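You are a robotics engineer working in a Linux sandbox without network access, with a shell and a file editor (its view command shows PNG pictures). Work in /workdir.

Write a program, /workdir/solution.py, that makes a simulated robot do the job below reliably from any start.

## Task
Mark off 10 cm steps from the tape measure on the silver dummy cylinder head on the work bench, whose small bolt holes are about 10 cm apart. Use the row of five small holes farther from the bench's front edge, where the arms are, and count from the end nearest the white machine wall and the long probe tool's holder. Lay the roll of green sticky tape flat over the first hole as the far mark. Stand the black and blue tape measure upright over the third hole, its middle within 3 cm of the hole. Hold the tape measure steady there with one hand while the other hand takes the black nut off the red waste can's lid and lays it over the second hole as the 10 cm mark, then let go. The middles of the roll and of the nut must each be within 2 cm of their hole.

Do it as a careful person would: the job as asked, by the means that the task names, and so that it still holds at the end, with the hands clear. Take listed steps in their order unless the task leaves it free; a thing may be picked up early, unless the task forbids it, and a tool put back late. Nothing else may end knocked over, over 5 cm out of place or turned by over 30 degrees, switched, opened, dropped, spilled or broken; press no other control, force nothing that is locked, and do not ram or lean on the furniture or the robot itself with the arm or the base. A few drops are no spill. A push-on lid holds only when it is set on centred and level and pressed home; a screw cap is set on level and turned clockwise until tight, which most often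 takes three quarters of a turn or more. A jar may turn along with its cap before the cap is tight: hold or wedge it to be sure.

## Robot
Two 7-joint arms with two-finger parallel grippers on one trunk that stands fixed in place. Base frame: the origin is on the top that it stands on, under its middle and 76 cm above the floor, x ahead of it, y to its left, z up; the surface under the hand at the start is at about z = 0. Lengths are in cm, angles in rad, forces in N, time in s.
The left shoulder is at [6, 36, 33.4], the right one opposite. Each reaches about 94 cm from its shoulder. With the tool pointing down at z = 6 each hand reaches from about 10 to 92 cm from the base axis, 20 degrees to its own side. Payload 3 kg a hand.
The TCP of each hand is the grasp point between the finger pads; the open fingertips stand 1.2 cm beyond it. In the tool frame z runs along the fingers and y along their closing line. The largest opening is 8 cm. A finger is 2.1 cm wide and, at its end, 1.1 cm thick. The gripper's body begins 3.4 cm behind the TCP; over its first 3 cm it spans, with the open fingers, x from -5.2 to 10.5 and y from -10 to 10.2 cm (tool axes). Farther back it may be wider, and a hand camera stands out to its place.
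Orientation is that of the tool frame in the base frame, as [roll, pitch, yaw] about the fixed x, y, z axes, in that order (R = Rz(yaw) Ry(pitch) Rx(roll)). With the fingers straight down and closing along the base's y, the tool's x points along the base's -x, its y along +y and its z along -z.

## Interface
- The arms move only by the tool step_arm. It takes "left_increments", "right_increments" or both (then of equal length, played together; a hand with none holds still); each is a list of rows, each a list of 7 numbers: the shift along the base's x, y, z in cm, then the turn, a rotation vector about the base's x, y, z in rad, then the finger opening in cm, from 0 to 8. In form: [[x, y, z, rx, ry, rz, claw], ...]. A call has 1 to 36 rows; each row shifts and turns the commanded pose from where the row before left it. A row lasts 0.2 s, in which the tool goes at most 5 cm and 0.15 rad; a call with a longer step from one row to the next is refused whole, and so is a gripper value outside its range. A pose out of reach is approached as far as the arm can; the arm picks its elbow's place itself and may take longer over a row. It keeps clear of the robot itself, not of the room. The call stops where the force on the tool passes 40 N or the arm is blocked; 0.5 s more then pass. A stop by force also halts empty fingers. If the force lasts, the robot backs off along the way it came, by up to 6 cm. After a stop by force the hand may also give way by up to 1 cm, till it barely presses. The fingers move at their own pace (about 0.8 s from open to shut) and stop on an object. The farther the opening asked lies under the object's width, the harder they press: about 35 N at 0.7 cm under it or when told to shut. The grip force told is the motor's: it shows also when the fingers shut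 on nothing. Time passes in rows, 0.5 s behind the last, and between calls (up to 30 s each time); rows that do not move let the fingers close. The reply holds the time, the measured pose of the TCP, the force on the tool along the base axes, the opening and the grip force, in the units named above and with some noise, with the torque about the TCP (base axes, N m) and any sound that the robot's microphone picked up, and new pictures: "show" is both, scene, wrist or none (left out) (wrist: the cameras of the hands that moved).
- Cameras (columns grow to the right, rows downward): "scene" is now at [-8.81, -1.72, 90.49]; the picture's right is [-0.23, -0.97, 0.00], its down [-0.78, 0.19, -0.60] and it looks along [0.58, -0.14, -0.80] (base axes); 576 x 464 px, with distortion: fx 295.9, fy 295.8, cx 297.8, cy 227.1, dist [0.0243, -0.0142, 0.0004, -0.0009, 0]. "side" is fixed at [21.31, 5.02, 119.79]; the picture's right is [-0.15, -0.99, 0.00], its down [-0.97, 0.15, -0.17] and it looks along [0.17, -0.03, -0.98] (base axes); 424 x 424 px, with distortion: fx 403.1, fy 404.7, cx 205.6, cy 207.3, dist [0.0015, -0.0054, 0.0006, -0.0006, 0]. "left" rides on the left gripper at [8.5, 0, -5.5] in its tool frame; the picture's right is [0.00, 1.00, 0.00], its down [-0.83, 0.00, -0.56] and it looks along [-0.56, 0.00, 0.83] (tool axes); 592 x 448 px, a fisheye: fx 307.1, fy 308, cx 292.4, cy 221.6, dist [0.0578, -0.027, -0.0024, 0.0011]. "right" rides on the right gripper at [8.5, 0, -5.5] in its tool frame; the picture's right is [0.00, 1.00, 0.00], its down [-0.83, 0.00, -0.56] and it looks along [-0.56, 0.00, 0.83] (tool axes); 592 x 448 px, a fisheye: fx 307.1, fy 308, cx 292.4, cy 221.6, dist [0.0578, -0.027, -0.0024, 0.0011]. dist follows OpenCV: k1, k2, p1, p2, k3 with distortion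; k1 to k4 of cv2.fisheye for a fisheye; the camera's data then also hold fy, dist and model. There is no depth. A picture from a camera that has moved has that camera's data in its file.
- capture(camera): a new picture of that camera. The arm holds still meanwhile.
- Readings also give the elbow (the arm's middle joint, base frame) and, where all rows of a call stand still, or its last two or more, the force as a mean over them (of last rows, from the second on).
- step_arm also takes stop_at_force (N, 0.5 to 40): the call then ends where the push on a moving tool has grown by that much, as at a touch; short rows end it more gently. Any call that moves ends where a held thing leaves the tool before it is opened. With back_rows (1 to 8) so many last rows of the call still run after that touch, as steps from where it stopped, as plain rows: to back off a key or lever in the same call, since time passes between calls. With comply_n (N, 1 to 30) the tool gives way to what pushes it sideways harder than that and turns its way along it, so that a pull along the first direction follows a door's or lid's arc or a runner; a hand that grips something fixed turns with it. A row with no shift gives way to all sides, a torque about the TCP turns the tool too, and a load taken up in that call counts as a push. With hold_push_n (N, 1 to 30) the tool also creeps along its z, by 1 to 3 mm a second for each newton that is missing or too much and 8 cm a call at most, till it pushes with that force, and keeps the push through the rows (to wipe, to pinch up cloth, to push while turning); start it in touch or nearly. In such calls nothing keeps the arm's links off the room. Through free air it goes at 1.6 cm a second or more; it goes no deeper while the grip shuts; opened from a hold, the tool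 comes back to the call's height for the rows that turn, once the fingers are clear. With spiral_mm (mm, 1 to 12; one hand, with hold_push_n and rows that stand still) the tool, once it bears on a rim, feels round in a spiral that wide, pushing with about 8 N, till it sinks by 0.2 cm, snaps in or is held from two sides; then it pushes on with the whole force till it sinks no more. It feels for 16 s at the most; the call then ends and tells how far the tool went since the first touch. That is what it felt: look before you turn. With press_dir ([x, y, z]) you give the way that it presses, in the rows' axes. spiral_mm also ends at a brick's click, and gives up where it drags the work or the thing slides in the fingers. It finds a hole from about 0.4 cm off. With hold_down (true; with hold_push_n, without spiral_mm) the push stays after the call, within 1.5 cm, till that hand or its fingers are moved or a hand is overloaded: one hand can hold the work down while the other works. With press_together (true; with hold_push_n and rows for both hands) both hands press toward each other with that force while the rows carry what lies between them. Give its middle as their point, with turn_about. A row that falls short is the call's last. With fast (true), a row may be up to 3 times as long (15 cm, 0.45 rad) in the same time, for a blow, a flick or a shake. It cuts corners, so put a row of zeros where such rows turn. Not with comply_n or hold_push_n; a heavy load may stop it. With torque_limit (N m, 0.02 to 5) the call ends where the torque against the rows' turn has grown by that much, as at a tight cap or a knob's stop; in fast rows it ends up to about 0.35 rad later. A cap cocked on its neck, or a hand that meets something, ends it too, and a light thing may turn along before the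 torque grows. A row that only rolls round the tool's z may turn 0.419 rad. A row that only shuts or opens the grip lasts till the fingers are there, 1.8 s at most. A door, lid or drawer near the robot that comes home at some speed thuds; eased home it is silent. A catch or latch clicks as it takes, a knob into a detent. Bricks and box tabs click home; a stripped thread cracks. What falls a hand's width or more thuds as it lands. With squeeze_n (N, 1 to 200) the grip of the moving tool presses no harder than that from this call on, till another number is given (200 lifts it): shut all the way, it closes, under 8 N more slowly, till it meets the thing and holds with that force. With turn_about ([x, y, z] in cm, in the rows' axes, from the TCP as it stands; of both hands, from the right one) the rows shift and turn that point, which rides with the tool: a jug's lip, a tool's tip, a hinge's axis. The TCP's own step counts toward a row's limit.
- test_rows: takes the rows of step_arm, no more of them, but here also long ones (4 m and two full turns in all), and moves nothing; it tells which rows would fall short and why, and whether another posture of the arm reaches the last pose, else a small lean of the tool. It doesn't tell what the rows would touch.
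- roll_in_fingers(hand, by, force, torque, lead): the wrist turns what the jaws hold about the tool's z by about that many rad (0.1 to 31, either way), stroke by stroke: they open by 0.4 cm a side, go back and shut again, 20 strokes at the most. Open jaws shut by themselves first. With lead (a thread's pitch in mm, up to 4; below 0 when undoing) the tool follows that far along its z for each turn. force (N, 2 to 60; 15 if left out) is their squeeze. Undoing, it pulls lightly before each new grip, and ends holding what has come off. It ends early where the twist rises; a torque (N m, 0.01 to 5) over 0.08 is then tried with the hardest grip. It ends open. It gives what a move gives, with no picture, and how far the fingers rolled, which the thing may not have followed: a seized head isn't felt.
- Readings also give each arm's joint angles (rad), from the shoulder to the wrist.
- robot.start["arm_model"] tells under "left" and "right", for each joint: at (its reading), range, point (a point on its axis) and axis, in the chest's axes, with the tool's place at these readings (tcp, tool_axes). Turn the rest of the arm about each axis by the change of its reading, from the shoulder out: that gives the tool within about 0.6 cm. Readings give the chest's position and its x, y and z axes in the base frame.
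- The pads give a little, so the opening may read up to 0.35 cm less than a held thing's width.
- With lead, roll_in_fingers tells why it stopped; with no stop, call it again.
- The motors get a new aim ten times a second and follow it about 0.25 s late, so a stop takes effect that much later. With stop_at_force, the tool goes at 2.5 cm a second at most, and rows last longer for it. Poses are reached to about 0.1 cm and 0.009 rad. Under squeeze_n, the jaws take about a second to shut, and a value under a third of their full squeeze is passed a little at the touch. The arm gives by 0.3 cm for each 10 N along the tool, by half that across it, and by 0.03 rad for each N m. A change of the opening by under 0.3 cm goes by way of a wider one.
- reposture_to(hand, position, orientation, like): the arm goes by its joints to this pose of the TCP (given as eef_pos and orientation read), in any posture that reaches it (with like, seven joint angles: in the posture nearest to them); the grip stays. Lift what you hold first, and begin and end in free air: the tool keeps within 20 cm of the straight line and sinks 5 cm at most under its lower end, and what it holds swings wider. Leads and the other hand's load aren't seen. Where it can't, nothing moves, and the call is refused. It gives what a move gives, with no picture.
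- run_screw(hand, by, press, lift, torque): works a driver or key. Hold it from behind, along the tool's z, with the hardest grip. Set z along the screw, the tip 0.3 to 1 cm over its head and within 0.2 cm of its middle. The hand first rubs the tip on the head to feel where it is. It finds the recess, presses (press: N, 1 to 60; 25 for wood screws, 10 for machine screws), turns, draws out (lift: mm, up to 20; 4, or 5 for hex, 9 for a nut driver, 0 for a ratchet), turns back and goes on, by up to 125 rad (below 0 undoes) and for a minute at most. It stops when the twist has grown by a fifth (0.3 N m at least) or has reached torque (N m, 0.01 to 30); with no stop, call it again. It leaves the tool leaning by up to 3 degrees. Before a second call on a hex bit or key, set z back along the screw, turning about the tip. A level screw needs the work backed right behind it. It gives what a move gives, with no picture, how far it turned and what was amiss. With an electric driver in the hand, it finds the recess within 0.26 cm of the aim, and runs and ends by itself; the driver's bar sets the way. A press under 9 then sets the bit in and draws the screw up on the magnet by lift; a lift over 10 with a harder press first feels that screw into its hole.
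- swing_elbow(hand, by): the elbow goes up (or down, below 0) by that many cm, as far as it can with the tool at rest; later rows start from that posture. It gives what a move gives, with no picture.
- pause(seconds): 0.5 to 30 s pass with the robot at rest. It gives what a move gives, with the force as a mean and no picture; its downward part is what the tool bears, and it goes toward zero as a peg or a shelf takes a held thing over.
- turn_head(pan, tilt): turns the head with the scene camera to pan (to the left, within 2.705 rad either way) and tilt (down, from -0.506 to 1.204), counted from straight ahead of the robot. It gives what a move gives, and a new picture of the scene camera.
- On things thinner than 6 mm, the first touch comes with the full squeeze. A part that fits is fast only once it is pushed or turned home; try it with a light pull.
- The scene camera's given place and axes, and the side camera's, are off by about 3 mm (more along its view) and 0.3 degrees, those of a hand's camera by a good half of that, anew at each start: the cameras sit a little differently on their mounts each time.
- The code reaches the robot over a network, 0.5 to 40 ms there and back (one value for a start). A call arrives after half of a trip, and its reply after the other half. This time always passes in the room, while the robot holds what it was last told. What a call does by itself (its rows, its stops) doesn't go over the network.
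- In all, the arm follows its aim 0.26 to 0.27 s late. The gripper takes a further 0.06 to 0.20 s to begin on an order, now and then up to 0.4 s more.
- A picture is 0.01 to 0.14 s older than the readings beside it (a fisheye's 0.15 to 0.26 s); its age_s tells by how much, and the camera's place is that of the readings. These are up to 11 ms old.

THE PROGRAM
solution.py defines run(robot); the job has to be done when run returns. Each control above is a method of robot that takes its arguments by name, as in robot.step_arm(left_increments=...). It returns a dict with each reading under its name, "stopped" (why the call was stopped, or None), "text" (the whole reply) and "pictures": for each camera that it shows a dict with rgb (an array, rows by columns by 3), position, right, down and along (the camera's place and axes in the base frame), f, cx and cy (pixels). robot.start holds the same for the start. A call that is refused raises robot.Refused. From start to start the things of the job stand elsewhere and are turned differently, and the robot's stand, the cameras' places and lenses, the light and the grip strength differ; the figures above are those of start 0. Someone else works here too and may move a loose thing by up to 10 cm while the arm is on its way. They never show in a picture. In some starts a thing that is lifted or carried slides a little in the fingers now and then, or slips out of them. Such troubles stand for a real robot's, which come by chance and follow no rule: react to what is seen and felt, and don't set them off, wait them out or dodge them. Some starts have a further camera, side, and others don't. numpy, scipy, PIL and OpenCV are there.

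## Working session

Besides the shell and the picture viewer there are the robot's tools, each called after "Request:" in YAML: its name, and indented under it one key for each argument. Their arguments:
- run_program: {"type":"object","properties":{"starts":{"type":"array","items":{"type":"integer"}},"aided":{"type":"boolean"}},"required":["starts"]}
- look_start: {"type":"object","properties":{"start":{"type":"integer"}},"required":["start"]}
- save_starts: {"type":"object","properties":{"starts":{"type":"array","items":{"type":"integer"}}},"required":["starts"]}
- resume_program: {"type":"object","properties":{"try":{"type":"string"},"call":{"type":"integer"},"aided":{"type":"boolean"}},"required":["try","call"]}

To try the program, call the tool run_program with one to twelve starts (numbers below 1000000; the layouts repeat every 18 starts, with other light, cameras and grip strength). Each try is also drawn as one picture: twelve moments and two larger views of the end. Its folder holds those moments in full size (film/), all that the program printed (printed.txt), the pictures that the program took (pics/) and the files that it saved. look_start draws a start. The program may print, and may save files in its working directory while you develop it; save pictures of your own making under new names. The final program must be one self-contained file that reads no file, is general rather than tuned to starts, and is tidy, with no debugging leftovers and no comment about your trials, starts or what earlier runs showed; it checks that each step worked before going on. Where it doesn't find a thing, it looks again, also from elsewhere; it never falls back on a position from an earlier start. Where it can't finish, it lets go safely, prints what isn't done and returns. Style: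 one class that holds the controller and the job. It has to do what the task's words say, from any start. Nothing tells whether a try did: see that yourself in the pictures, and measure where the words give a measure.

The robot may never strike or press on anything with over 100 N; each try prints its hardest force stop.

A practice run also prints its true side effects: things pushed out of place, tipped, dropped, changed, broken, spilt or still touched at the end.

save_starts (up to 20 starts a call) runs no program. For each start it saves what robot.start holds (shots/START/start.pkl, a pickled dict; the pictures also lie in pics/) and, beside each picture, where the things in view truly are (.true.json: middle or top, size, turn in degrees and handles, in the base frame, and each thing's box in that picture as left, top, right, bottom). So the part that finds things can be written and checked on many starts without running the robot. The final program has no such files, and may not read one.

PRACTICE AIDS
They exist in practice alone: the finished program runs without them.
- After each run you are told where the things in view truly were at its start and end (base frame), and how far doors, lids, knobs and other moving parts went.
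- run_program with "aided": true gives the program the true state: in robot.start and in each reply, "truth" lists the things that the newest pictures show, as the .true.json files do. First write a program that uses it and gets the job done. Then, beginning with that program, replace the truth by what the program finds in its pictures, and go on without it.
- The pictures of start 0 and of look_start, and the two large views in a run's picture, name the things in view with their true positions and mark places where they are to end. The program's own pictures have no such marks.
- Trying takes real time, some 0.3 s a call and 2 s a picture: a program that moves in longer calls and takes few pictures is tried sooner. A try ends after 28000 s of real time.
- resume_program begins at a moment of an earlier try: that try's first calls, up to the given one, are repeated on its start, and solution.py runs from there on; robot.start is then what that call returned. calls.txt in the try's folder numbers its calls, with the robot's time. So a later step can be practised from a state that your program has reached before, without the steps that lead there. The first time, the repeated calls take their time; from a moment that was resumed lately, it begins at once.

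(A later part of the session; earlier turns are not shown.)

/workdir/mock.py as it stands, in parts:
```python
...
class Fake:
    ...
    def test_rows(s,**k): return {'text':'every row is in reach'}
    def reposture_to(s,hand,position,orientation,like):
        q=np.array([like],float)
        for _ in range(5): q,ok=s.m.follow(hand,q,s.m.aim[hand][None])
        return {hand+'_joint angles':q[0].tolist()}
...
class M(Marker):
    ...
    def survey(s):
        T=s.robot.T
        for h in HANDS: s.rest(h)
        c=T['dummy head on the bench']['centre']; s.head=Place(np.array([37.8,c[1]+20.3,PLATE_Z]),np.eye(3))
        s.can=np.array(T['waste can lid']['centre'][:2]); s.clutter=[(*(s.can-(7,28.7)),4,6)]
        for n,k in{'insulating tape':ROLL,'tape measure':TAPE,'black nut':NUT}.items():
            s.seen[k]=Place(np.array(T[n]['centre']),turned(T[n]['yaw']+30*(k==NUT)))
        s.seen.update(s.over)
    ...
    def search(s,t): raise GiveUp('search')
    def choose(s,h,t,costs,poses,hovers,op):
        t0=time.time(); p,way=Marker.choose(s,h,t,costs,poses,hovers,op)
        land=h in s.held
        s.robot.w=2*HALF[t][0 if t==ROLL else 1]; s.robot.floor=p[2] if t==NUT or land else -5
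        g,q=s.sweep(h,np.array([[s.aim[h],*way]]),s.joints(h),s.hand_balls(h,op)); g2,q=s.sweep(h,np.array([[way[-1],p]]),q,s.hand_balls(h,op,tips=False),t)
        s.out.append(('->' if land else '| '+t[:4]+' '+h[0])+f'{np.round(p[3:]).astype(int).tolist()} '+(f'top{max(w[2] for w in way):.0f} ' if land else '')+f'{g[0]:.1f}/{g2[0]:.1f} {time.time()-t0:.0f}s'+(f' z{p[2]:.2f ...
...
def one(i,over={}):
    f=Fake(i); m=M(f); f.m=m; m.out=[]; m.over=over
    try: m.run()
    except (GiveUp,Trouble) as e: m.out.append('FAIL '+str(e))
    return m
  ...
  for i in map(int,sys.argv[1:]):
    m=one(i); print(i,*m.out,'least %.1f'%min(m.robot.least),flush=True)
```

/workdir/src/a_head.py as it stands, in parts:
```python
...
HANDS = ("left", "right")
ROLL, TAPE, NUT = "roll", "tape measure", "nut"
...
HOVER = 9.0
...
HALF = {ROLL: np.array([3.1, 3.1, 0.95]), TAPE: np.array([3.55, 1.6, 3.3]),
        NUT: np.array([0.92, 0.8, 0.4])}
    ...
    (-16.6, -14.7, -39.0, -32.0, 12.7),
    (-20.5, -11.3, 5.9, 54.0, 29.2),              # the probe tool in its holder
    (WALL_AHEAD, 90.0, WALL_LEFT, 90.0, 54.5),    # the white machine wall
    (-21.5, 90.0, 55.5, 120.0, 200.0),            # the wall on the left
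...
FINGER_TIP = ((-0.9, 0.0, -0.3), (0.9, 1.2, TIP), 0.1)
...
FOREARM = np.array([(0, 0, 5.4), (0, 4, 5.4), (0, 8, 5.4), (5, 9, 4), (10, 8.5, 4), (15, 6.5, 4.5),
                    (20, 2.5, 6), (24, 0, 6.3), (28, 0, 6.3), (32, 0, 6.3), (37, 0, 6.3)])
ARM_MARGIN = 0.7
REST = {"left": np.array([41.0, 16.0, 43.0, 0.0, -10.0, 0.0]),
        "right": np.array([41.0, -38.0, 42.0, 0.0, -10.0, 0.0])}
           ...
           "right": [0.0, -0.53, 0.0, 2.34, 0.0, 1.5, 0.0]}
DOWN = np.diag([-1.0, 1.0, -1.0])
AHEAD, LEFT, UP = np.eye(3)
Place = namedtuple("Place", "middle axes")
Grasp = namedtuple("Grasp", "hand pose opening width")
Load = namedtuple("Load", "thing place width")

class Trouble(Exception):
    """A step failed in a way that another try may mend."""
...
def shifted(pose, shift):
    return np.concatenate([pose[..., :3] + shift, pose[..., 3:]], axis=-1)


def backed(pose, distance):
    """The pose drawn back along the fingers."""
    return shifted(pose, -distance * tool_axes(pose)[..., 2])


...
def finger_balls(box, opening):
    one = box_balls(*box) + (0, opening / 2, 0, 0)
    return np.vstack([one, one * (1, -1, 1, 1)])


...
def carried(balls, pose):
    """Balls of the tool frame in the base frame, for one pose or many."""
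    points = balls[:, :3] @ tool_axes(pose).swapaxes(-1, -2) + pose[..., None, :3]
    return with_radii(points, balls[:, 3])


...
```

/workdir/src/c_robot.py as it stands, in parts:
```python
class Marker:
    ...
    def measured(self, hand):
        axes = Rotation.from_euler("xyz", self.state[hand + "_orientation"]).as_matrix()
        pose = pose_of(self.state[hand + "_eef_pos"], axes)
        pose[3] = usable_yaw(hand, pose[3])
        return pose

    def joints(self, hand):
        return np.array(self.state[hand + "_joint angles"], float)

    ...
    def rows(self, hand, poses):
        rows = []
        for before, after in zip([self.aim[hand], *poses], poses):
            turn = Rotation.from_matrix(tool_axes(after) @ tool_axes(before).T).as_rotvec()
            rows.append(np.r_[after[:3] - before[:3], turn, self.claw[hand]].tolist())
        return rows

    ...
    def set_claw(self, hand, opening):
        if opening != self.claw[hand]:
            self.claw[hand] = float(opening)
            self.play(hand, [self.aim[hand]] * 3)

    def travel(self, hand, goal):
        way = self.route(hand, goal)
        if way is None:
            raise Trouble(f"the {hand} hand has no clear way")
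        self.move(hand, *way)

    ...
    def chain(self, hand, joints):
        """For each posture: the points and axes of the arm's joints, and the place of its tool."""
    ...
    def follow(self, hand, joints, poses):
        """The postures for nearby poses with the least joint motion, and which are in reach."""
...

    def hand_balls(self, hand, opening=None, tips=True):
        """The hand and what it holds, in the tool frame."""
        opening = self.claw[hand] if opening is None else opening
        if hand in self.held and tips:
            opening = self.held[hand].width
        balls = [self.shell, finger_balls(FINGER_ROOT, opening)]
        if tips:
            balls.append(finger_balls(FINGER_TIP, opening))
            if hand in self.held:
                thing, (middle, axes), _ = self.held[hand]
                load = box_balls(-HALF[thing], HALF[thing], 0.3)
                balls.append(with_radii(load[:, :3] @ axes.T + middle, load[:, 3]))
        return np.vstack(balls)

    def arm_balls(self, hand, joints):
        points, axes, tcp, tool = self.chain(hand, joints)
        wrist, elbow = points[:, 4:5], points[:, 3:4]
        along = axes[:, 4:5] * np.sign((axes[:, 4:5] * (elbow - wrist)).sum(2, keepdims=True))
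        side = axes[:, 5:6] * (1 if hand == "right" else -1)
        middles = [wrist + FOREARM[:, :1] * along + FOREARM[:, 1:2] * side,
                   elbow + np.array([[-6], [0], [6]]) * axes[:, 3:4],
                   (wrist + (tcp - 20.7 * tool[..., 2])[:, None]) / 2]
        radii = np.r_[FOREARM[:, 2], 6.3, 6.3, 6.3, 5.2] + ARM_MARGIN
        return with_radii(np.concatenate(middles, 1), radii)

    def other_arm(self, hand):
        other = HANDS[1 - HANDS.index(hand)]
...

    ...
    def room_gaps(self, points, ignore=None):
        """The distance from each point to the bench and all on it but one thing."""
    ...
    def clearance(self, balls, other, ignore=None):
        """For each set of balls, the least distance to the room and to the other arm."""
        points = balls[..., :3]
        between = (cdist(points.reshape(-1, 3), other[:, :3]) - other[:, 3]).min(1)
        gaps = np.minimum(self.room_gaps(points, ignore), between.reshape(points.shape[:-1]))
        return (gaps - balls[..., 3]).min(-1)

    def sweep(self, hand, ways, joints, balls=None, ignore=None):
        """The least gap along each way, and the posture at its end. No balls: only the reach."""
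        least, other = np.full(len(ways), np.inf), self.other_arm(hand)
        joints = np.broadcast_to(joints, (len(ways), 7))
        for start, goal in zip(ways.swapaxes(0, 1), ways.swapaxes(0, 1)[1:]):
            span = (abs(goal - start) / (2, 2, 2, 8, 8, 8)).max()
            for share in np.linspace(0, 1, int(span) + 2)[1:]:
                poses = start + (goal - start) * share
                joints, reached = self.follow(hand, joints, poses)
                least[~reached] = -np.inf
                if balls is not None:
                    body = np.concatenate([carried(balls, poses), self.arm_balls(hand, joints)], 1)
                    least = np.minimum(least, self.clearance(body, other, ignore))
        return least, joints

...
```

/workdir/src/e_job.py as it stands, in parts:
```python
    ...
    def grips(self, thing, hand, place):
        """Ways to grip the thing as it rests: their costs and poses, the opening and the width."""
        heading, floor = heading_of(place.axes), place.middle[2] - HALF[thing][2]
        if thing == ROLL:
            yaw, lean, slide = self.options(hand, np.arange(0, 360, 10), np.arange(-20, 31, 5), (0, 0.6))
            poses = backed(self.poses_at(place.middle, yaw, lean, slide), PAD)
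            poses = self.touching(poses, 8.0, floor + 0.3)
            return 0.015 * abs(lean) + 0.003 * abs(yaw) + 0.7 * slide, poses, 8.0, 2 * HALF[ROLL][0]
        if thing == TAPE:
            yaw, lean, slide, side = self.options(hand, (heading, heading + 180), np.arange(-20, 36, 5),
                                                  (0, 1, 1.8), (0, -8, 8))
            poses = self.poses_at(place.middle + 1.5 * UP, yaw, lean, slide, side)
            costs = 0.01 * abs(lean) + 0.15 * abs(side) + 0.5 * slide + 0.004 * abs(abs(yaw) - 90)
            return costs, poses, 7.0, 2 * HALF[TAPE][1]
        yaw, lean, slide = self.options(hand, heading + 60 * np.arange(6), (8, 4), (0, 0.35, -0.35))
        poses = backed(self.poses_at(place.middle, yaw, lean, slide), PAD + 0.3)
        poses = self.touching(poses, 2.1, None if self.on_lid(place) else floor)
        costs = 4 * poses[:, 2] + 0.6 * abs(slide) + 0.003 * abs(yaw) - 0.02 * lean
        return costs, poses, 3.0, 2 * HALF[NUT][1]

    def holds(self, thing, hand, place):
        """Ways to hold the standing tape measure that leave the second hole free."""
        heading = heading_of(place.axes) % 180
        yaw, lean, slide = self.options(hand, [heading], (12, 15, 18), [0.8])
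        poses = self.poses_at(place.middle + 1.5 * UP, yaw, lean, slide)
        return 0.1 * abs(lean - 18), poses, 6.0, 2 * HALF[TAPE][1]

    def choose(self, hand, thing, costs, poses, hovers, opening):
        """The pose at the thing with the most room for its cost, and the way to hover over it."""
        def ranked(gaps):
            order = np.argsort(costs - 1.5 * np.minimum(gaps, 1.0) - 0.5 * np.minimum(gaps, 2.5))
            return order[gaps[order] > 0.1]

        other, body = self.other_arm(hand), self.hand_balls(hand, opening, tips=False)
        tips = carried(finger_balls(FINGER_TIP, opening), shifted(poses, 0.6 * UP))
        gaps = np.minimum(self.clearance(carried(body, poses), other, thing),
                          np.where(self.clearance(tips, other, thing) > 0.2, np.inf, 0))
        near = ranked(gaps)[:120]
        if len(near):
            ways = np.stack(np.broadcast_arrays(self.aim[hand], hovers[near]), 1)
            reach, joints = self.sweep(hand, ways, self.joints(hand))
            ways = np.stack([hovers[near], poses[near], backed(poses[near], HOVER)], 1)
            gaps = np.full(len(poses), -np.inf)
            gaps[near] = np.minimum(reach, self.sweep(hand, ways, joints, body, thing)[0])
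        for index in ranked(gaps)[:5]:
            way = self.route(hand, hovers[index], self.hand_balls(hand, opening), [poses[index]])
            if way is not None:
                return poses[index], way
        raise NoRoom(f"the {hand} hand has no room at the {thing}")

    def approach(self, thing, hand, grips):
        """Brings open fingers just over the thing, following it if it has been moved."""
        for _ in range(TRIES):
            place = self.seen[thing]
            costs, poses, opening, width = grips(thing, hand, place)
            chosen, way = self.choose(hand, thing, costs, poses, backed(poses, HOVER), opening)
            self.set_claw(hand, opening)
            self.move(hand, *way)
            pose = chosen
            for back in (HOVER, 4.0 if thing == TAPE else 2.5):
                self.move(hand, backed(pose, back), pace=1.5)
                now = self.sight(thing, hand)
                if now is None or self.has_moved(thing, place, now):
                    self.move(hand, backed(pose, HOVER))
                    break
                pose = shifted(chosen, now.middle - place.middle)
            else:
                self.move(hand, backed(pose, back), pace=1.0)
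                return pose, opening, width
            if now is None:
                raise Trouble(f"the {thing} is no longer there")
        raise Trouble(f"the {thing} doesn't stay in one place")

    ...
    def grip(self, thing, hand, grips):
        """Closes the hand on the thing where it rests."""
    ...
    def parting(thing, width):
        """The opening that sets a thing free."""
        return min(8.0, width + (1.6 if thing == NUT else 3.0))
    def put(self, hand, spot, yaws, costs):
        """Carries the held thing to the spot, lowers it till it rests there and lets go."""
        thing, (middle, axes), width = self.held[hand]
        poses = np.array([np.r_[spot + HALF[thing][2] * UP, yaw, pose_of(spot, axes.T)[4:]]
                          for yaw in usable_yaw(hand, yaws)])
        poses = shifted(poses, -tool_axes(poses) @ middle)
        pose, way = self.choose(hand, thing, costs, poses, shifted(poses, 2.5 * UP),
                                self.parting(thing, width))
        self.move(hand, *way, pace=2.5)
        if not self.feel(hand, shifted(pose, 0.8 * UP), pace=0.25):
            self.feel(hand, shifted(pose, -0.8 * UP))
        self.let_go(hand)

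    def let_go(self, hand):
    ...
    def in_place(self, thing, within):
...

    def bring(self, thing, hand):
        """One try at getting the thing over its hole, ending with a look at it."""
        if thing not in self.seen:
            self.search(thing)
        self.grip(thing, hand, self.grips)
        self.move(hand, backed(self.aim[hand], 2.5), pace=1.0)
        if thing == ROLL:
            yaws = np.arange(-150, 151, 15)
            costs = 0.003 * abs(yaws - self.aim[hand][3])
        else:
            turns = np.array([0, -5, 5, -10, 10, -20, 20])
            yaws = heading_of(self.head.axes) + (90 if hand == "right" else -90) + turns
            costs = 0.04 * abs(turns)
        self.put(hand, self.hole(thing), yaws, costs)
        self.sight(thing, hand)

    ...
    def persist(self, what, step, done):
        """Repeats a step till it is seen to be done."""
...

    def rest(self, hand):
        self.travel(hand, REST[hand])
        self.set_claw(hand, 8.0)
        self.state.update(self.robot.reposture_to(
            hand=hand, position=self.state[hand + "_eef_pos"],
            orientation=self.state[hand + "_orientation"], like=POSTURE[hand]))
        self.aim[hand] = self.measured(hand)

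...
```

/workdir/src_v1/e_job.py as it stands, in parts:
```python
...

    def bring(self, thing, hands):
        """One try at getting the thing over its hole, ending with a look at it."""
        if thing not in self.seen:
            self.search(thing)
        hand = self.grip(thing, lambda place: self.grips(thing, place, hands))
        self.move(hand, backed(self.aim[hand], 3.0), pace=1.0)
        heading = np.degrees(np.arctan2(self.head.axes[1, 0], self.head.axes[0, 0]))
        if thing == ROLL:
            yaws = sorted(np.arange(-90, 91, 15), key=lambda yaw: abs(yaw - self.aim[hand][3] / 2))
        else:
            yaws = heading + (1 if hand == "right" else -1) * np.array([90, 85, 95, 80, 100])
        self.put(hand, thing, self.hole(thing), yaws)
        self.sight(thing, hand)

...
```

View /workdir/v/a.png

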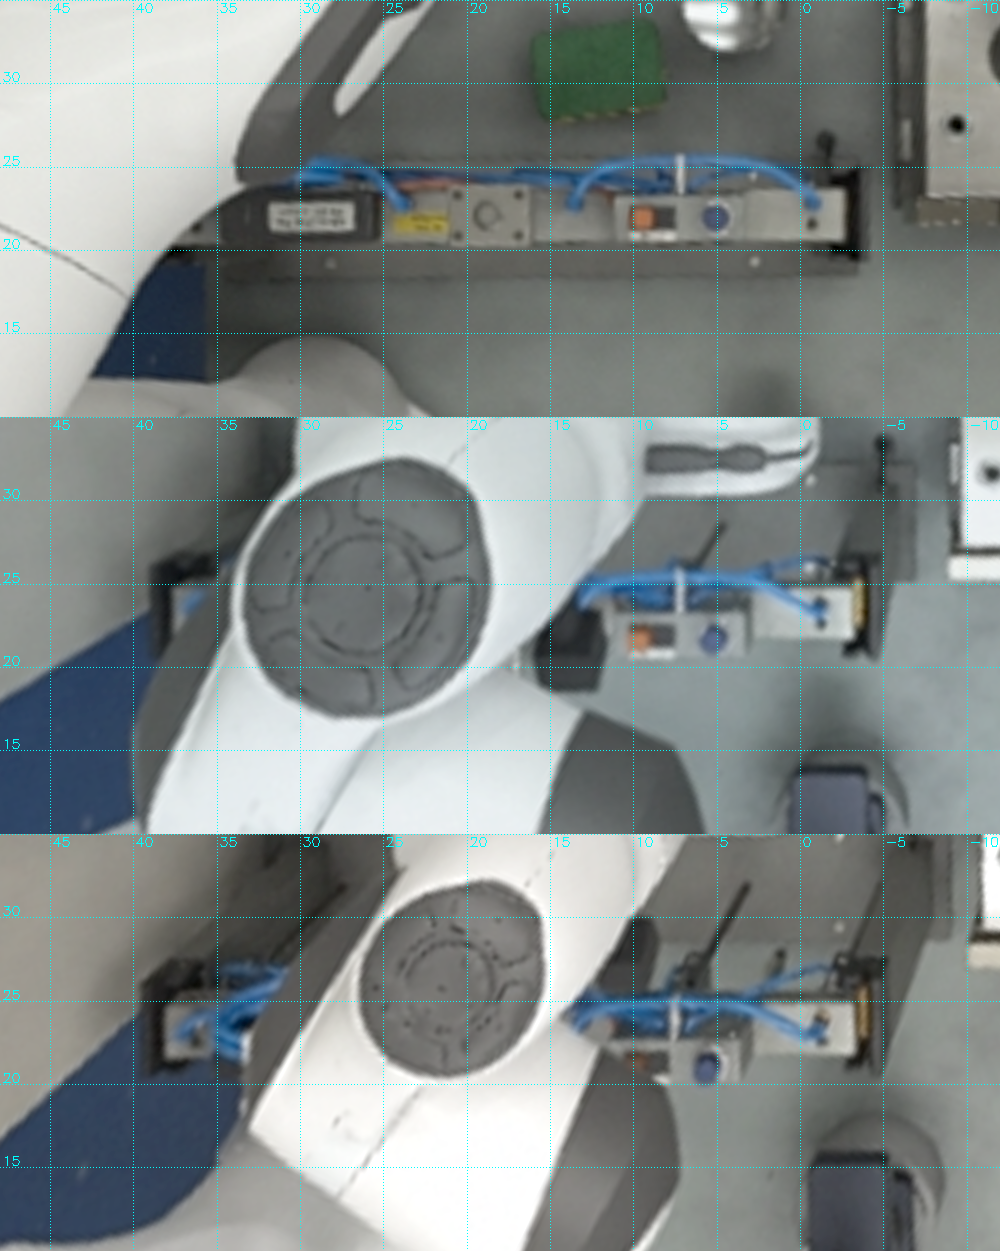

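View /workdir/v/b.png

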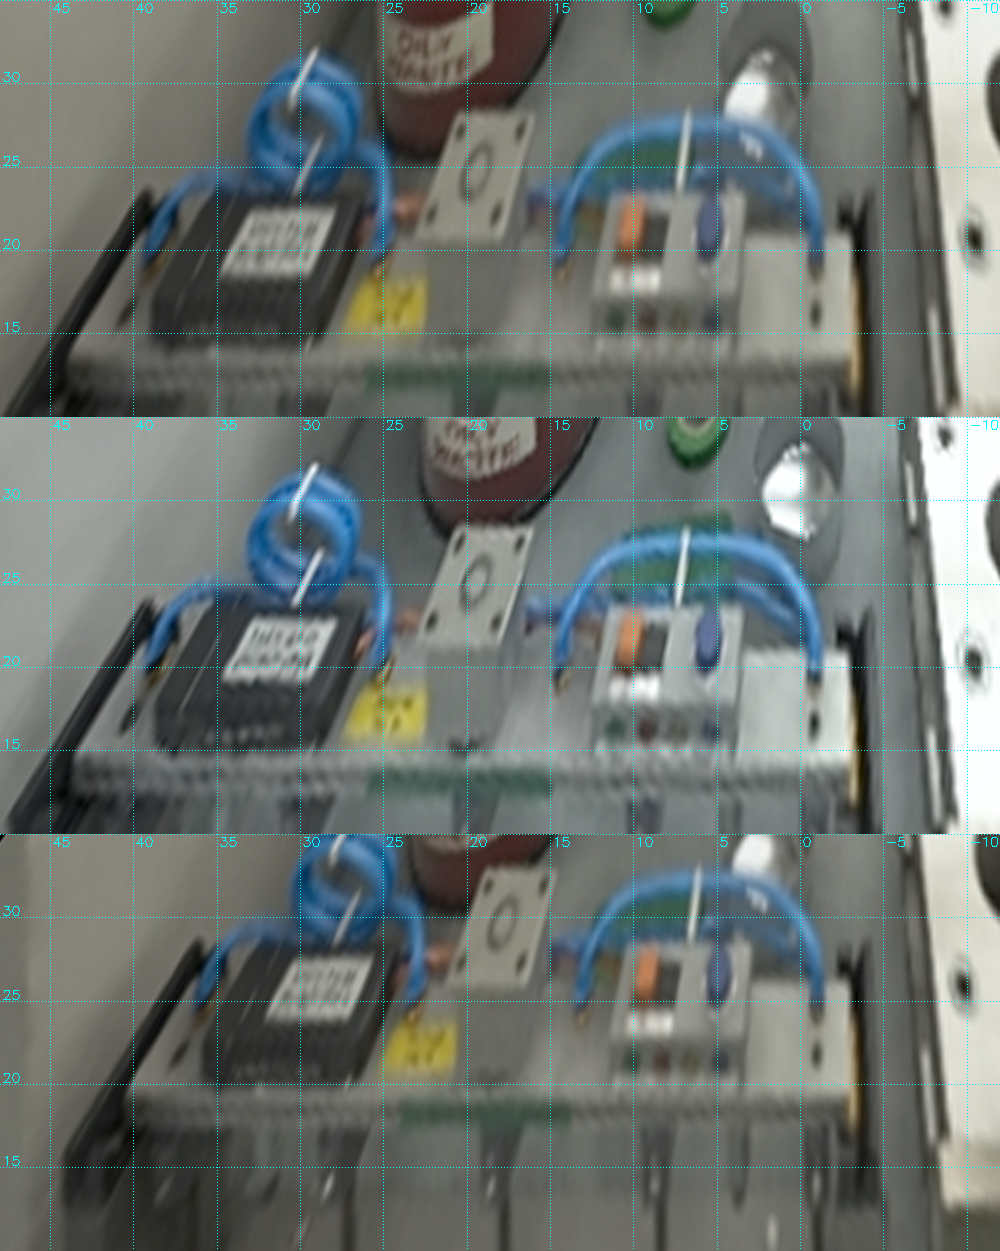

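```bash
cd /workdir && python3 - <<'E'
s=open('/workdir/src/a_head.py').read()
s=s.replace("    (-20.5, -11.3, 5.9, 54.0, 29.2),              # the probe tool in its holder\n",
"""    (-20.5, -10.8, 5.9, 54.0, 14.0),              # the probe tool's holder
    (-18.3, -12.8, 7.7, 52.4, 23.2),              # the probe tool, with its hoses
    (-17.8, -11.8, 10.4, 27.0, 26.5),
    (-17.8, -11.8, 27.0, 47.5, 29.3),
""")
open('/workdir/src/a_head.py','w').write(s)
E
cat > t11.py <<'E'
from mock import *
def swing(m,h,q,pose,dy):
    q=q[None]; y0=m.chain(h,q)[0][0,3,1]
    for _ in range(400):
        P,A,t,R=[a[0] for a in m.chain(h,q)]; J=np.vstack([np.cross(A,t-P).T/100,A.T]); n=np.linalg.svd(J)[2][-1]
        e=m.chain(h,q+0.01*n)[0][0,3,1]-P[3][1]
        if abs(P[3][1]-y0)>=abs(dy): break
        q=m.follow(h,q+0.02*n*np.sign(e*dy),pose[None])[0]
    return q[0]
if __name__=='__main__':
 for i in map(int,sys.argv[1:]):
  f=Fake(i); m=M(f); f.m=m; m.out=[]; m.survey(); print('==',i,m.seen[ROLL].middle,'rel can',m.seen[ROLL].middle[:2]-m.can)
  for h in HANDS:
    costs,poses,op,w=m.grips(ROLL,h,m.seen[ROLL]); body=m.hand_balls(h,op,tips=False); far=np.array([[0,0,200,1.]]); m.other_arm=lambda h:far
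    g=m.clearance(carried(body,poses),far,ROLL); poses=poses[g>0.2]; g=g[g>0.2]; out=[]
    for dy in (8,4,0,-6,-12) if h=='left' else (-6,0,6):
        q=swing(m,h,m.joints(h),REST[h],dy)
        r,j=m.sweep(h,np.stack(np.broadcast_arrays(REST[h],backed(poses,9),poses),1),q)
        ga=np.minimum(r,m.clearance(m.arm_balls(h,j),far,ROLL)); k=np.argmax(np.minimum(np.minimum(g,2)+1e-3*g,np.minimum(ga,3)/1.5+1e-3*ga))
        out.append(f'{dy}:{poses[k,3]:.0f}/{poses[k,4]:.0f} {g[k]:.1f},{ga[k]:.1f}')
    print('  ',h,len(g),' | '.join(out))
E
export OMP_NUM_THREADS=1; (python3 t11.py 0 1 2 3 4 5 6 7 8 > m1.txt 2>&1 &  python3 t11.py 9 10 11 12 13 14 15 16 17 > m2.txt 2>&1; wait); cat m1.txt m2.txt
```

```text
== 0 [46.1 14.3  1. ] rel can [  1.1 -18.4]
   left 152 8:-200/25 1.7,3.6 | 4:-200/25 1.7,2.0 | 0:-80/-20 0.7,1.0 | -6:100/5 2.1,3.7 | -12:80/-5 1.2,2.3
   right 152 -6:-90/-20 1.7,3.2 | 0:100/10 1.7,2.6 | 6:100/0 2.6,3.7
== 1 [59.4 -1.2  1. ] rel can [ 12.4 -31. ]
   left 27 8:0/25 1.4,4.2 | 4:0/25 1.4,4.9 | 0:10/25 1.0,2.6 | -6:0/30 0.9,0.3 | -12:-20/25 1.1,0.9
   right 27 -6:-20/20 0.5,1.0 | 0:-20/20 0.5,0.7 | 6:-20/20 0.5,0.8
== 2 [58.5 20.6  1. ] rel can [ 13.4 -22.1]
   left 51 8:-10/20 1.6,2.6 | 4:-20/25 1.4,1.8 | 0:-30/25 0.4,1.7 | -6:20/25 1.8,3.4 | -12:0/25 1.8,3.2
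   right 51 -6:0/25 1.8,4.2 | 0:0/25 1.8,4.8 | 6:0/25 1.8,4.9
== 3 [55.2 19.6  1. ] rel can [  8.2 -16.7]
   left 41 8:-30/-5 0.8,-0.6 | 4:-30/-5 0.8,-2.6 | 0:-130/-20 0.2,-3.2 | -6:40/25 1.0,2.1 | -12:-20/-5 1.2,2.0
   right 41 -6:-20/5 1.3,1.8 | 0:-20/0 2.3,2.7 | 6:-20/0 2.3,3.8
== 4 [58.9 10.   1. ] rel can [ 11.9 -30.9]
   left 44 8:0/25 1.8,4.4 | 4:0/25 1.8,4.0 | 0:10/25 1.7,3.7 | -6:-10/30 0.9,2.1 | -12:-20/25 1.6,2.0
   right 44 -6:-20/20 1.0,1.8 | 0:-20/20 1.0,1.2 | 6:-20/20 1.0,1.1
== 5 [49.9 15.2  1. ] rel can [  2.9 -19.1]
   left 300 8:-90/-20 2.0,2.7 | 4:-90/-20 1.5,2.3 | 0:-90/-20 1.5,1.7 | -6:90/0 2.9,3.4 | -12:-100/-15 2.1,3.3
   right 300 -6:230/-5 3.1,3.1 | 0:230/-5 3.1,4.3 | 6:230/-5 3.1,5.9
== 6 [54.   7.7  1. ] rel can [  7.  -25.6]
   left 174 8:-30/5 3.1,4.3 | 4:-30/0 3.0,3.1 | 0:-140/-20 2.1,4.6 | -6:-140/-20 2.1,2.9 | -12:-30/5 3.1,3.7
   right 174 -6:-30/5 3.1,4.9 | 0:-30/5 3.1,4.9 | 6:-30/5 3.1,4.6
== 7 [47.8 16.3  1. ] rel can [  0.8 -19.3]
   left 228 8:-90/-20 1.9,2.9 | 4:-90/-20 1.3,2.4 | 0:-90/-20 1.3,1.8 | -6:90/-5 2.1,3.0 | -12:90/-5 2.1,3.4
   right 228 -6:230/5 2.0,3.3 | 0:230/-5 2.9,3.1 | 6:230/-5 2.9,4.6
== 8 [59.8  5.1  1. ] rel can [ 12.8 -31. ]
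   left 19 8:0/25 1.0,4.1 | 4:0/25 1.0,5.2 | 0:0/25 1.0,2.0 | -6:0/30 0.9,1.2 | -12:-20/30 0.9,1.6
   right 19 -6:-20/25 0.7,0.6 | 0:-20/25 0.7,0.4 | 6:-20/25 0.7,0.5
== 9 [52.6 10.   1. ] rel can [  5.6 -24.8]
   left 254 8:-30/-5 3.1,5.6 | 4:-30/-5 3.1,3.8 | 0:-130/-20 2.7,4.8 | -6:-130/-20 2.7,3.9 | -12:-30/-5 3.1,4.4
   right 254 -6:-30/-5 3.1,6.2 | 0:-30/-5 3.1,5.7 | 6:-30/-5 3.1,5.1
== 10 [52.8 23.8  1. ] rel can [  5.8 -16.2]
   left 112 8:-40/-15 0.6,0.9 | 4:-220/10 0.4,-0.5 | 0:-100/-20 0.3,-1.2 | -6:60/25 1.8,2.7 | -12:60/15 1.7,2.2
   right 112 -6:60/25 1.8,2.8 | 0:60/15 1.7,4.8 | 6:60/15 1.7,5.2
== 11 [52.9  6.1  1. ] rel can [  5.9 -28. ]
   left 225 8:-140/-15 2.6,3.1 | 4:-140/-20 2.8,4.4 | 0:-140/-20 2.8,5.8 | -6:-140/-20 2.8,3.9 | -12:-40/0 2.2,3.5
   right 225 -6:-40/0 2.2,4.3 | 0:-40/0 2.2,4.1 | 6:-40/0 2.2,4.1
== 12 [54.6 20.5  1. ] rel can [  7.6 -20.1]
   left 167 8:30/-5 1.9,2.7 | 4:-30/-5 1.4,0.9 | 0:-130/-20 0.8,0.2 | -6:10/20 1.6,3.5 | -12:-20/0 3.1,4.5
   right 167 -6:-20/0 3.1,4.6 | 0:-20/0 3.1,5.3 | 6:-20/0 3.1,4.9
== 13 [47.1 20.3  1. ] rel can [  0.1 -17.4]
   left 102 8:-140/-5 1.4,1.2 | 4:-200/25 0.8,1.9 | 0:-200/25 0.8,0.6 | -6:100/5 2.6,3.8 | -12:90/0 1.5,2.7
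   right 102 -6:100/15 2.3,3.5 | 0:100/5 2.6,3.4 | 6:100/5 2.6,4.6
== 14 [53.4 16.5  1. ] rel can [  6.4 -16.9]
   left 96 8:-40/-15 0.5,0.3 | 4:-110/-20 0.2,-0.9 | 0:-110/-20 0.2,-1.3 | -6:50/10 1.5,3.3 | -12:-30/-10 1.6,2.3
   right 96 -6:230/-20 1.8,2.6 | 0:-20/0 1.8,3.3 | 6:-20/-5 2.2,4.1
== 15 [49.2  1.3  1. ] rel can [  2.2 -27.5]
   left 198 8:-130/20 2.7,4.7 | 4:-130/20 2.7,3.2 | 0:20/-15 2.0,3.3 | -6:-190/15 1.4,2.0 | -12:40/-20 2.6,6.5
   right 198 -6:40/-20 2.6,4.9 | 0:230/20 2.7,4.7 | 6:230/20 2.7,5.2
== 16 [58.6 12.2  1. ] rel can [ 11.6 -22.8]
   left 49 8:-20/20 1.3,1.6 | 4:20/10 0.4,0.7 | 0:20/25 1.3,-0.3 | -6:10/25 1.8,3.5 | -12:-20/25 1.8,5.0
   right 49 -6:0/25 1.8,3.0 | 0:-20/25 1.8,5.7 | 6:-20/25 1.8,5.3
== 17 [45.6 11.2  1. ] rel can [ -1.4 -18.5]
   left 134 8:-80/-20 1.4,1.8 | 4:-90/-20 1.0,1.6 | 0:-80/-20 1.0,1.0 | -6:110/0 1.5,3.2 | -12:30/-5 1.1,2.5
   right 134 -6:-80/-20 1.4,4.4 | 0:210/-20 1.6,2.3 | 6:220/0 2.1,3.2
```

```bash
cd /workdir && cat > t12.py <<'E'
from t11 import *
f=Fake(0); m=M(f); f.m=m; m.out=[]; m.survey()
for h,dys in (('left',(8,4,0,-6,-9,-12)),('right',(0,3,6))):
    for dy in dys:
        q=swing(m,h,m.joints(h),REST[h],dy); print(h,dy,q,m.chain(h,q[None])[0][0,3])
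E
python3 t12.py
python3 - <<'E'
s=open('/workdir/src/c_robot.py').read()
i=s.index('    def sweep(')
s=s[:i]+'''    def sweep(self, hand, ways, joints, balls=None, other=None, ignore=None):
        """For each way: its least gap, how cramped it is in all, and the posture at its end."""
        least, cramp = np.full(len(ways), np.inf), np.zeros(len(ways))
        joints = np.broadcast_to(joints, (len(ways), 7))
        for start, goal in zip(ways.swapaxes(0, 1), ways.swapaxes(0, 1)[1:]):
            lengths = np.linalg.norm((goal - start) / (1, 1, 1, 4, 4, 4), axis=1)
            count = int(lengths.max() / 2.5) + 1
            for step in range(1, count + 1):
                poses = start + (goal - start) * step / count
                joints, reached = self.follow(hand, joints, poses)
                gaps = np.where(reached, 1.0 + 20 * self.joint_room(hand, joints), -5.0)
                if balls is not None:
                    body = np.concatenate([carried(balls, poses), self.arm_balls(hand, joints)], 1)
                    gaps = np.minimum(gaps, self.clearance(body, other, ignore))
                least = np.minimum(least, gaps)
                cramp += lengths / count * np.maximum(ROOMY - gaps, 0) ** 2
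        return least, cramp, joints

    def in_reach(self, hand, way):
        """Asks the robot whether it can take the hand along the way."""
        reply = self.robot.test_rows(**{hand + "_increments": self.rows(hand, way)})
        return "every row is in reach" in reply["text"]

    def route(self, hand, goal, balls=None, then=()):
        """A short, low way to the goal with room to spare, or None."""
        start, joints, other = self.aim[hand], self.joints(hand), self.other_arm(hand)
        balls = self.hand_balls(hand) if balls is None else balls
        ways, lowest = [np.linspace(start, goal, 5)], max(start[2], goal[2])
        for height in (lowest, lowest + 4, max(lowest + 8, 35)):
            first, last = (shifted(pose, (height - pose[2]) * UP) for pose in (start, goal))
            middle = (first + last) / 2
            ways += [np.array([start, first, np.r_[middle[:3], pose[3:]], last, goal])
                     for pose in (start, middle, goal)]
        nudges = np.zeros((12, 5, 6))
        nudges[:, 1:4, :4] = np.eye(12).reshape(12, 3, 4) * (1, 1, 1, 4)
        ways, nudges = np.array(ways), np.vstack([np.zeros((1, 5, 6)), nudges, -nudges])
        for stride in (6, 6, 6, 3, 3, 3, 0):
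            gaps, cramp, _ = self.sweep(hand, ways, joints, balls, other)
            length = np.linalg.norm(np.diff(ways, axis=1) / (1, 1, 1, 4, 4, 4), axis=2).sum(1)
            best = np.argmin(cramp + 50 * np.maximum(1 - gaps, 0) + 0.05 * length)
            way, gap = ways[best], gaps[best]
            if cramp[best] < 3 and gap > 1.2:
                break
            ways = way + stride * nudges
        now = self.sweep(hand, np.array([[start, start]]), joints, balls, other)[0][0]
        if gap > min(0.3, now - 0.15) and self.in_reach(hand, [*way[1:], *then]):
            return way[1:]
        return None

'''
s=s.replace('''    def hand_balls(''','''    def joint_room(self, hand, joints):
        low, high = self.arms[hand]["range"]
        return np.minimum(joints - low, high - joints).min(1)

    def hand_balls(''')
s=s.replace('''                   (wrist + (tcp - 20.7 * tool[..., 2])[:, None]) / 2]
        radii = np.r_[FOREARM[:, 2], 6.3, 6.3, 6.3, 5.2] + ARM_MARGIN''','''                   elbow + np.array([[0.25], [0.5]]) * (points[:, 1:2] - elbow),
                   (wrist + (tcp - 20.7 * tool[..., 2])[:, None]) / 2]
        radii = np.r_[FOREARM[:, 2], [6.3] * 5, 5.2] + ARM_MARGIN''')
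s=s.replace('''        between = (cdist(points.reshape(-1, 3), other[:, :3]) - other[:, 3]).min(1)
        gaps = np.minimum(self.room_gaps(points, ignore), between.reshape(points.shape[:-1]))
''','''        gaps = self.room_gaps(points, ignore)
        if other is not None:
            between = (cdist(points.reshape(-1, 3), other[:, :3]) - other[:, 3]).min(1)
            gaps = np.minimum(gaps, between.reshape(gaps.shape))
''')
open('/workdir/src/c_robot.py','w').write(s)
E
```

```text
left 8 [ 0.76 -0.41 -0.24  2.2  -0.    1.49  0.55] [ 3.63 40.97 65.6 ]
left 4 [ 0.37 -0.4   0.09  2.2   0.11  1.49  0.44] [ 1.45 36.95 65.74]
left 0 [ 0.01 -0.43  0.39  2.2   0.22  1.52  0.32] [-0.29 32.87 65.31]
left -6 [-0.4  -0.55  0.71  2.18  0.38  1.58  0.16] [-2.11 26.71 63.66]
left -9 [-0.55 -0.62  0.8   2.18  0.45  1.62  0.09] [-2.62 23.76 62.45]
left -12 [-0.67 -0.7   0.87  2.17  0.52  1.66  0.02] [-2.87 20.83 60.95]
right 0 [-0.02 -0.54 -0.03  2.35 -0.02  1.51 -0.04] [ -3.3  -36.09  64.73]
right 3 [-0.22 -0.55  0.13  2.35  0.05  1.51 -0.12] [ -3.07 -32.88  64.64]
right 6 [-0.39 -0.57  0.27  2.34  0.11  1.52 -0.19] [ -2.69 -30.07  64.34]
```

```bash
cd /workdir && python3 - <<'E'
s=open('/workdir/src/a_head.py').read()
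i=s.index('REST = {'); j=s.index('DOWN = np.diag')
s=s[:i]+'''ROOMY = 2.5
# Where each hand looks over the bench, where it waits for the other, and the arms' postures at
# the first of these: the right one's, and the left one's with the elbow in and out.
REST = {"left": np.array([41.0, 16.0, 43.0, 0.0, -10.0, 0.0]),
        "right": np.array([41.0, -34.0, 42.0, 0.0, -10.0, 0.0])}
ASIDE = {"left": np.array([42.0, 27.0, 55.0, 0.0, -10.0, 0.0]),
         "right": np.array([42.0, -45.0, 52.0, 0.0, -10.0, 0.0])}
POSTURES = (("right", (-0.17, -0.55, 0.15, 2.35, 0.06, 1.51, -0.05)),
            ("left", (-0.5, -0.6, 0.77, 2.18, 0.43, 1.61, 0.11)),
            ("left", (0.3, -0.4, 0.15, 2.2, 0.13, 1.5, 0.42)))
'''+s[j:]
s=s.replace('Grasp = namedtuple("Grasp", "hand pose opening width")\n','Choices = namedtuple("Choices", "costs poses hovers opening")\n')
open('/workdir/src/a_head.py','w').write(s)

s=open('/workdir/src/e_job.py').read()
s=s.replace('''        """Ways to grip the thing as it rests: their costs and poses, the opening and the width."""''','''        """The ways to grip the thing as it rests, and its width in that grip."""''')
s=s.replace('''            return 0.015 * abs(lean) + 0.003 * abs(yaw) + 0.7 * slide, poses, 8.0, 2 * HALF[ROLL][0]
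''','''            costs = 0.015 * abs(lean) + 0.003 * abs(yaw) + 0.7 * slide
            return Choices(costs, poses, backed(poses, HOVER), 8.0), 2 * HALF[ROLL][0]
''')
s=s.replace("return costs, poses, 7.0, 2 * HALF[TAPE][1]","return Choices(costs, poses, backed(poses, HOVER), 7.0), 2 * HALF[TAPE][1]")
s=s.replace("return costs, poses, 3.0, 2 * HALF[NUT][1]","return Choices(costs, poses, backed(poses, HOVER), 3.0), 2 * HALF[NUT][1]")
s=s.replace("return 0.1 * abs(lean - 18), poses, 6.0, 2 * HALF[TAPE][1]","return Choices(0.1 * abs(lean - 18), poses, backed(poses, HOVER), 6.0), 2 * HALF[TAPE][1]")
i=s.index('    def choose('); j=s.index('    def approach(')
s=s[:i]+'''    def rate(self, hand, thing, choices, start, joints, other=None):
        """The cost of each choice, raised where it is cramped and infinite where there's no room."""
        def rated(gaps):
            return np.where(gaps > 0.1, costs - 1.5 * np.minimum(gaps, 1) - 0.5 * np.minimum(gaps, ROOMY),
                            np.inf)

        costs, poses, hovers, opening = choices
        body = self.hand_balls(hand, opening, tips=False)
        tips = carried(finger_balls(FINGER_TIP, opening), shifted(poses, 0.6 * UP))
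        gaps = self.clearance(carried(body, poses), other, thing)
        gaps[self.clearance(tips, other, thing) < 0.2] = 0
        near = np.argsort(rated(gaps))[:min(150, np.count_nonzero(gaps > 0.1))]
        gaps[np.setdiff1d(np.arange(len(gaps)), near)] = 0
        if len(near):
            reach, _, joints = self.sweep(hand, np.stack(np.broadcast_arrays(start, hovers[near]), 1), joints)
            ways = np.stack([hovers[near], poses[near], backed(poses[near], HOVER)], 1)
            gaps[near] = np.minimum(reach, self.sweep(hand, ways, joints, body, other, thing)[0])
        return rated(gaps)

    def choose(self, hand, thing, choices):
        """The best pose at the thing that the hand can get to, and the way to hover over it."""
        rates = self.rate(hand, thing, choices, self.aim[hand], self.joints(hand), self.other_arm(hand))
        for index in np.argsort(rates)[:min(4, np.isfinite(rates).sum())]:
            pose = choices.poses[index]
            way = self.route(hand, choices.hovers[index], self.hand_balls(hand, choices.opening), [pose])
            if way is not None:
                return pose, way
        raise Trouble(f"the {hand} hand has no room at the {thing}")

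    def make_ready(self, thing, hands):
        """Picks the hand and the posture that suit the thing best, and sends the other hand aside."""
        stances = [(hand, None, self.aim[hand], self.joints(hand), -0.2) for hand in hands]
        stances += [(hand, posture, REST[hand], np.array(posture), 0.0)
                    for hand, posture in POSTURES if hand in hands]
        rates = [self.rate(hand, thing, self.grips(thing, hand, self.seen[thing])[0], start, joints).min()
                 + bias + 0.4 * (hand != hands[0]) for hand, _, start, joints, bias in stances]
        hand, posture = stances[int(np.argmin(rates))][:2]
        other = HANDS[1 - HANDS.index(hand)]
        if other not in self.held:
            self.travel(other, ASIDE[other])
        if posture is not None:
            self.rest(hand, posture)
        return hand

'''+s[j:]
s=s.replace('''            costs, poses, opening, width = grips(thing, hand, place)
            chosen, way = self.choose(hand, thing, costs, poses, backed(poses, HOVER), opening)
            self.set_claw(hand, opening)
''','''            choices, width = grips(thing, hand, place)
            chosen, way = self.choose(hand, thing, choices)
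            self.set_claw(hand, choices.opening)
''').replace("return pose, opening, width","return pose, choices.opening, width")
s=s.replace('''        pose, way = self.choose(hand, thing, costs, poses, shifted(poses, 2.5 * UP),
                                self.parting(thing, width))
''','''        choices = Choices(costs, poses, shifted(poses, 2.5 * UP), self.parting(thing, width))
        pose, way = self.choose(hand, thing, choices)
''')
s=s.replace("def bring(self, thing, hand):","def bring(self, thing, hands):").replace('''            self.search(thing)
''','''            self.search(thing)
        hand = self.make_ready(thing, hands)
''')
i=s.index('    def rest(')
s=s[:i]+'''    def rest(self, hand, posture):
        self.travel(hand, REST[hand])
        self.set_claw(hand, 8.0)
        self.state.update(self.robot.reposture_to(
            hand=hand, position=self.state[hand + "_eef_pos"],
            orientation=self.state[hand + "_orientation"], like=list(posture)))
        self.aim[hand] = self.measured(hand)

    def hold_tape(self):
        self.travel("left", ASIDE["left"])
        self.grip(TAPE, "right", self.holds)

    def run(self):
        self.survey()
        self.persist("lay the roll over the first hole", lambda: self.bring(ROLL, ("right", "left")),
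                     lambda: self.in_place(ROLL, 1.0))
        self.persist("stand the tape measure over the third hole",
                     lambda: self.bring(TAPE, ("right", "left")), lambda: self.in_place(TAPE, 1.0))
        self.persist("hold the tape measure", self.hold_tape, lambda: "right" in self.held)
        self.persist("lay the nut over the second hole", lambda: self.bring(NUT, ("left",)),
                     lambda: self.in_place(NUT, 1.0))
        self.travel("left", REST["left"])
        self.let_go("right")
        self.travel("right", REST["right"])
'''
open('/workdir/src/e_job.py','w').write(s)

s=open('/workdir/src/c_robot.py').read()
s=s.replace('''    def travel(self, hand, goal):
''','''    def travel(self, hand, goal):
        if abs(goal - self.aim[hand]).max() < 0.5:
            return
''')
open('/workdir/src/c_robot.py','w').write(s)

s=open('/workdir/mock.py').read()
s=s.replace("for h in HANDS: s.rest(h)","for h,q in POSTURES[:2]: s.rest(h,q)")
s=s.replace("def choose(s,h,t,costs,poses,hovers,op):","def choose(s,h,t,ch):").replace("Marker.choose(s,h,t,costs,poses,hovers,op)","Marker.choose(s,h,t,ch); op=ch.opening")
s=s.replace("g,q=s.sweep(h,np.array([[s.aim[h],*way]]),s.joints(h),s.hand_balls(h,op)); g2,q=s.sweep(h,np.array([[way[-1],p]]),q,s.hand_balls(h,op,tips=False),t)","g,_,q=s.sweep(h,np.array([[s.aim[h],*way]]),s.joints(h),s.hand_balls(h,op),s.other_arm(h)); g2,_,q=s.sweep(h,np.array([[way[-1],p]]),q,s.hand_balls(h,op,tips=False),s.other_arm(h),t)")
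s=s.replace("m=one(i); print(i,*m.out,","t0=time.time(); m=one(i); print(i,*m.out,'T%.0f'%(time.time()-t0),")
open('/workdir/mock.py','w').write(s)
E
export OMP_NUM_THREADS=1; (python3 mock.py 0 1 2 3 4 5 6 7 8 > m1.txt 2>&1 &  python3 mock.py 9 10 11 12 13 14 15 16 17 > m2.txt 2>&1; wait); cat m1.txt m2.txt
```

```text
While trying to lay the nut over the second hole: the left hand has no room at the nut.
0 | roll r[100, 0, 0] 2.8/2.6 1s ->[150, 0, 0] top19 1.9/2.6 0s | tape r[90, 0, 0] 2.6/0.8 1s ->[90, 0, 0] top35 1.7/2.7 1s | tape r[90, 18, 0] 4.1/2.9 0s | nut l[-35, 8, 0] 2.1/1.7 1s z27.56 FAIL trouble T17 least 0.8
1 | roll l[0, 25, 0] 1.9/0.8 1s ->[-240, 25, 0] top35 1.6/1.5 2s | tape r[90, 0, 0] 6.3/3.9 1s ->[90, 0, 0] top19 2.5/2.5 0s | tape r[90, 18, 0] 3.9/2.6 0s | nut l[-35, 8, 0] 5.0/1.7 0s z27.56 ->[-90, 8, 0] top36 0.9/1.2 3s T14 least 0.8
2 | roll r[0, 25, 0] 2.8/1.7 1s ->[0, 25, 0] top20 1.6/1.7 1s | tape r[90, 0, 0] 4.6/4.9 1s ->[90, 0, 0] top19 2.5/4.4 0s | tape r[90, 18, 0] 3.7/2.9 0s | nut l[-35, 8, 0] 2.1/1.7 0s z27.56 ->[-90, 8, 0] top34 2.4/1.9 0s T10 least 1.6
3 | roll r[-20, 0, 0] 2.3/2.3 1s ->[-15, 0, 0] top21 2.3/3.1 1s | tape r[90, 0, 0] 2.5/2.2 1s ->[90, 0, 0] top19 2.5/3.4 0s | tape r[90, 18, 0] 4.0/3.1 0s | nut l[-35, 8, 0] 3.5/1.7 0s z27.56 ->[-90, 8, 0] top36 0.9/1.1 3s T12 least 0.9
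4 | roll r[-20, 20, 0] 3.9/1.0 1s ->[0, 20, 0] top20 2.0/2.6 1s | tape r[90, 0, 0] 2.8/4.8 1s ->[90, 0, 0] top19 2.5/4.5 0s | tape r[90, 18, 0] 4.0/3.4 0s | nut l[-35, 8, 0] 3.9/1.7 0s z27.56 ->[-90, 8, 0] top34 2.4/1.9 1s T10 least 1.0
5 | roll r[90, 0, 0] 2.9/2.9 1s ->[150, 0, 0] top19 2.4/2.6 0s | tape r[90, 0, 0] 3.7/5.2 1s ->[90, 0, 0] top19 2.5/3.6 0s | tape r[90, 18, 0] 4.2/3.2 0s | nut l[-35, 8, 0] 5.5/1.7 0s z27.56 ->[-100, 8, 0] top38 0.7/0.9 3s T13 least 0.7
6 | roll r[-30, 0, 0] 2.4/2.4 1s ->[-30, 0, 0] top19 1.5/2.6 0s | tape r[90, 0, 0] 3.9/4.8 1s ->[90, 0, 0] top19 2.5/3.5 0s | tape r[90, 18, 0] 4.1/3.2 0s | nut l[-35, 8, 0] 6.3/1.7 0s z27.56 ->[-95, 8, 0] top36 0.7/1.0 3s T14 least 0.7
7 | roll r[90, 0, 0] 3.7/1.8 2s ->[15, 0, 0] top19 1.7/3.0 1s | tape r[90, 0, 0] 4.4/4.7 1s ->[90, 0, 0] top19 2.5/3.3 1s | tape r[90, 18, 0] 3.8/2.9 0s | nut l[-35, 8, 0] 4.2/1.7 0s z27.56 ->[-90, 8, 0] top34 1.3/1.6 2s T14 least 1.3
While trying to lay the roll over the first hole: the left hand has no room at the roll.
8 | roll l[0, 30, 0] 2.7/0.9 1s FAIL trouble T3 least 0.9
9 | roll r[-30, 0, 0] 3.8/2.8 1s ->[-30, 0, 0] top19 1.7/2.6 0s | tape r[90, 0, 0] 5.1/4.5 1s ->[90, 0, 0] top19 1.6/3.4 0s | tape r[90, 18, 0] 3.9/3.0 0s | nut l[-35, 8, 0] 5.0/1.7 0s z27.56 ->[-90, 8, 0] top34 1.0/1.3 3s T13 least 1.0
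10 | roll r[-20, -5, 0] 2.0/1.3 1s ->[-15, -5, 0] top21 2.0/3.1 1s | tape r[90, 0, 0] 3.7/4.7 1s ->[90, 0, 0] top19 2.5/4.7 0s | tape r[90, 18, 0] 4.5/3.9 0s | nut l[-35, 8, 0] 4.8/1.7 0s z27.56 ->[-90, 8, 0] top34 1.2/1.5 3s T13 least 1.2
11 | roll r[-40, 5, 0] 2.7/2.2 1s ->[-30, 5, 0] top19 1.7/2.8 0s | tape r[90, 0, 0] 4.9/1.5 1s ->[90, 0, 0] top19 1.9/3.3 0s | tape r[90, 18, 0] 3.8/2.9 0s | nut l[-35, 8, 0] 5.7/1.7 0s z27.56 ->[-90, 8, 0] top34 1.5/1.8 1s T11 least 1.5
12 | roll r[0, 0, 0] 2.8/2.9 1s ->[0, 0, 0] top19 1.7/3.1 0s | tape r[90, 0, 0] 4.4/4.9 1s ->[90, 0, 0] top19 2.5/4.6 0s | tape r[90, 18, 0] 4.3/3.7 0s | nut l[-35, 8, 0] 4.2/1.7 0s z27.56 ->[-90, 8, 0] top34 1.6/1.9 1s T11 least 1.6
13 | roll r[100, 5, 0] 3.8/2.6 1s ->[15, 5, 0] top19 2.4/3.1 1s | tape r[90, 0, 0] 3.0/3.0 1s ->[90, 0, 0] top19 2.5/3.4 0s | tape r[90, 18, 0] 3.9/2.9 0s | nut l[-35, 8, 0] 2.1/1.7 0s z27.56 ->[-90, 8, 0] top34 1.3/1.6 2s T11 least 1.3
14 | roll r[-20, -5, 0] 2.2/2.2 1s ->[-15, -5, 0] top19 1.5/3.1 1s | tape r[90, 0, 0] 4.4/2.2 1s ->[90, 0, 0] top19 2.5/3.4 0s | tape r[90, 18, 0] 3.9/3.0 0s | nut l[-35, 8, 0] 6.3/1.7 0s z27.56 ->[-90, 8, 0] top36 1.0/1.2 3s T12 least 1.0
15 | roll r[40, -15, 0] 2.5/2.1 1s ->[15, -15, 0] top20 1.5/2.5 0s | tape r[90, 0, 0] 4.2/5.3 1s ->[90, 0, 0] top19 2.5/2.7 0s | tape r[90, 18, 0] 4.1/2.9 0s | nut l[-35, 8, 0] 6.0/1.7 0s z27.56 ->[-110, 8, 0] top38 0.3/0.6 11s T22 least 0.3
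16 | roll r[0, 25, 0] 2.8/1.6 1s ->[0, 25, 0] top20 1.6/1.7 2s | tape r[90, 0, 0] 2.9/4.7 1s ->[90, 0, 0] top19 2.5/3.3 0s | tape r[90, 18, 0] 3.5/2.2 0s | nut l[-35, 8, 0] 4.8/1.7 0s z27.56 ->[-90, 8, 0] top34 2.5/1.9 0s T11 least 1.6
While trying to lay the nut over the second hole: the left hand has no room at the nut.
17 | roll r[110, 0, 0] 2.9/1.5 1s ->[150, 0, 0] top19 1.6/2.6 0s | tape r[90, 0, 0] 5.6/3.3 1s ->[90, 0, 0] top62 0.8/2.7 4s | tape r[90, 18, 0] 4.2/3.0 0s | nut l[-35, 8, 0] 5.1/1.7 0s z27.56 FAIL trouble T19 least 1.5
```

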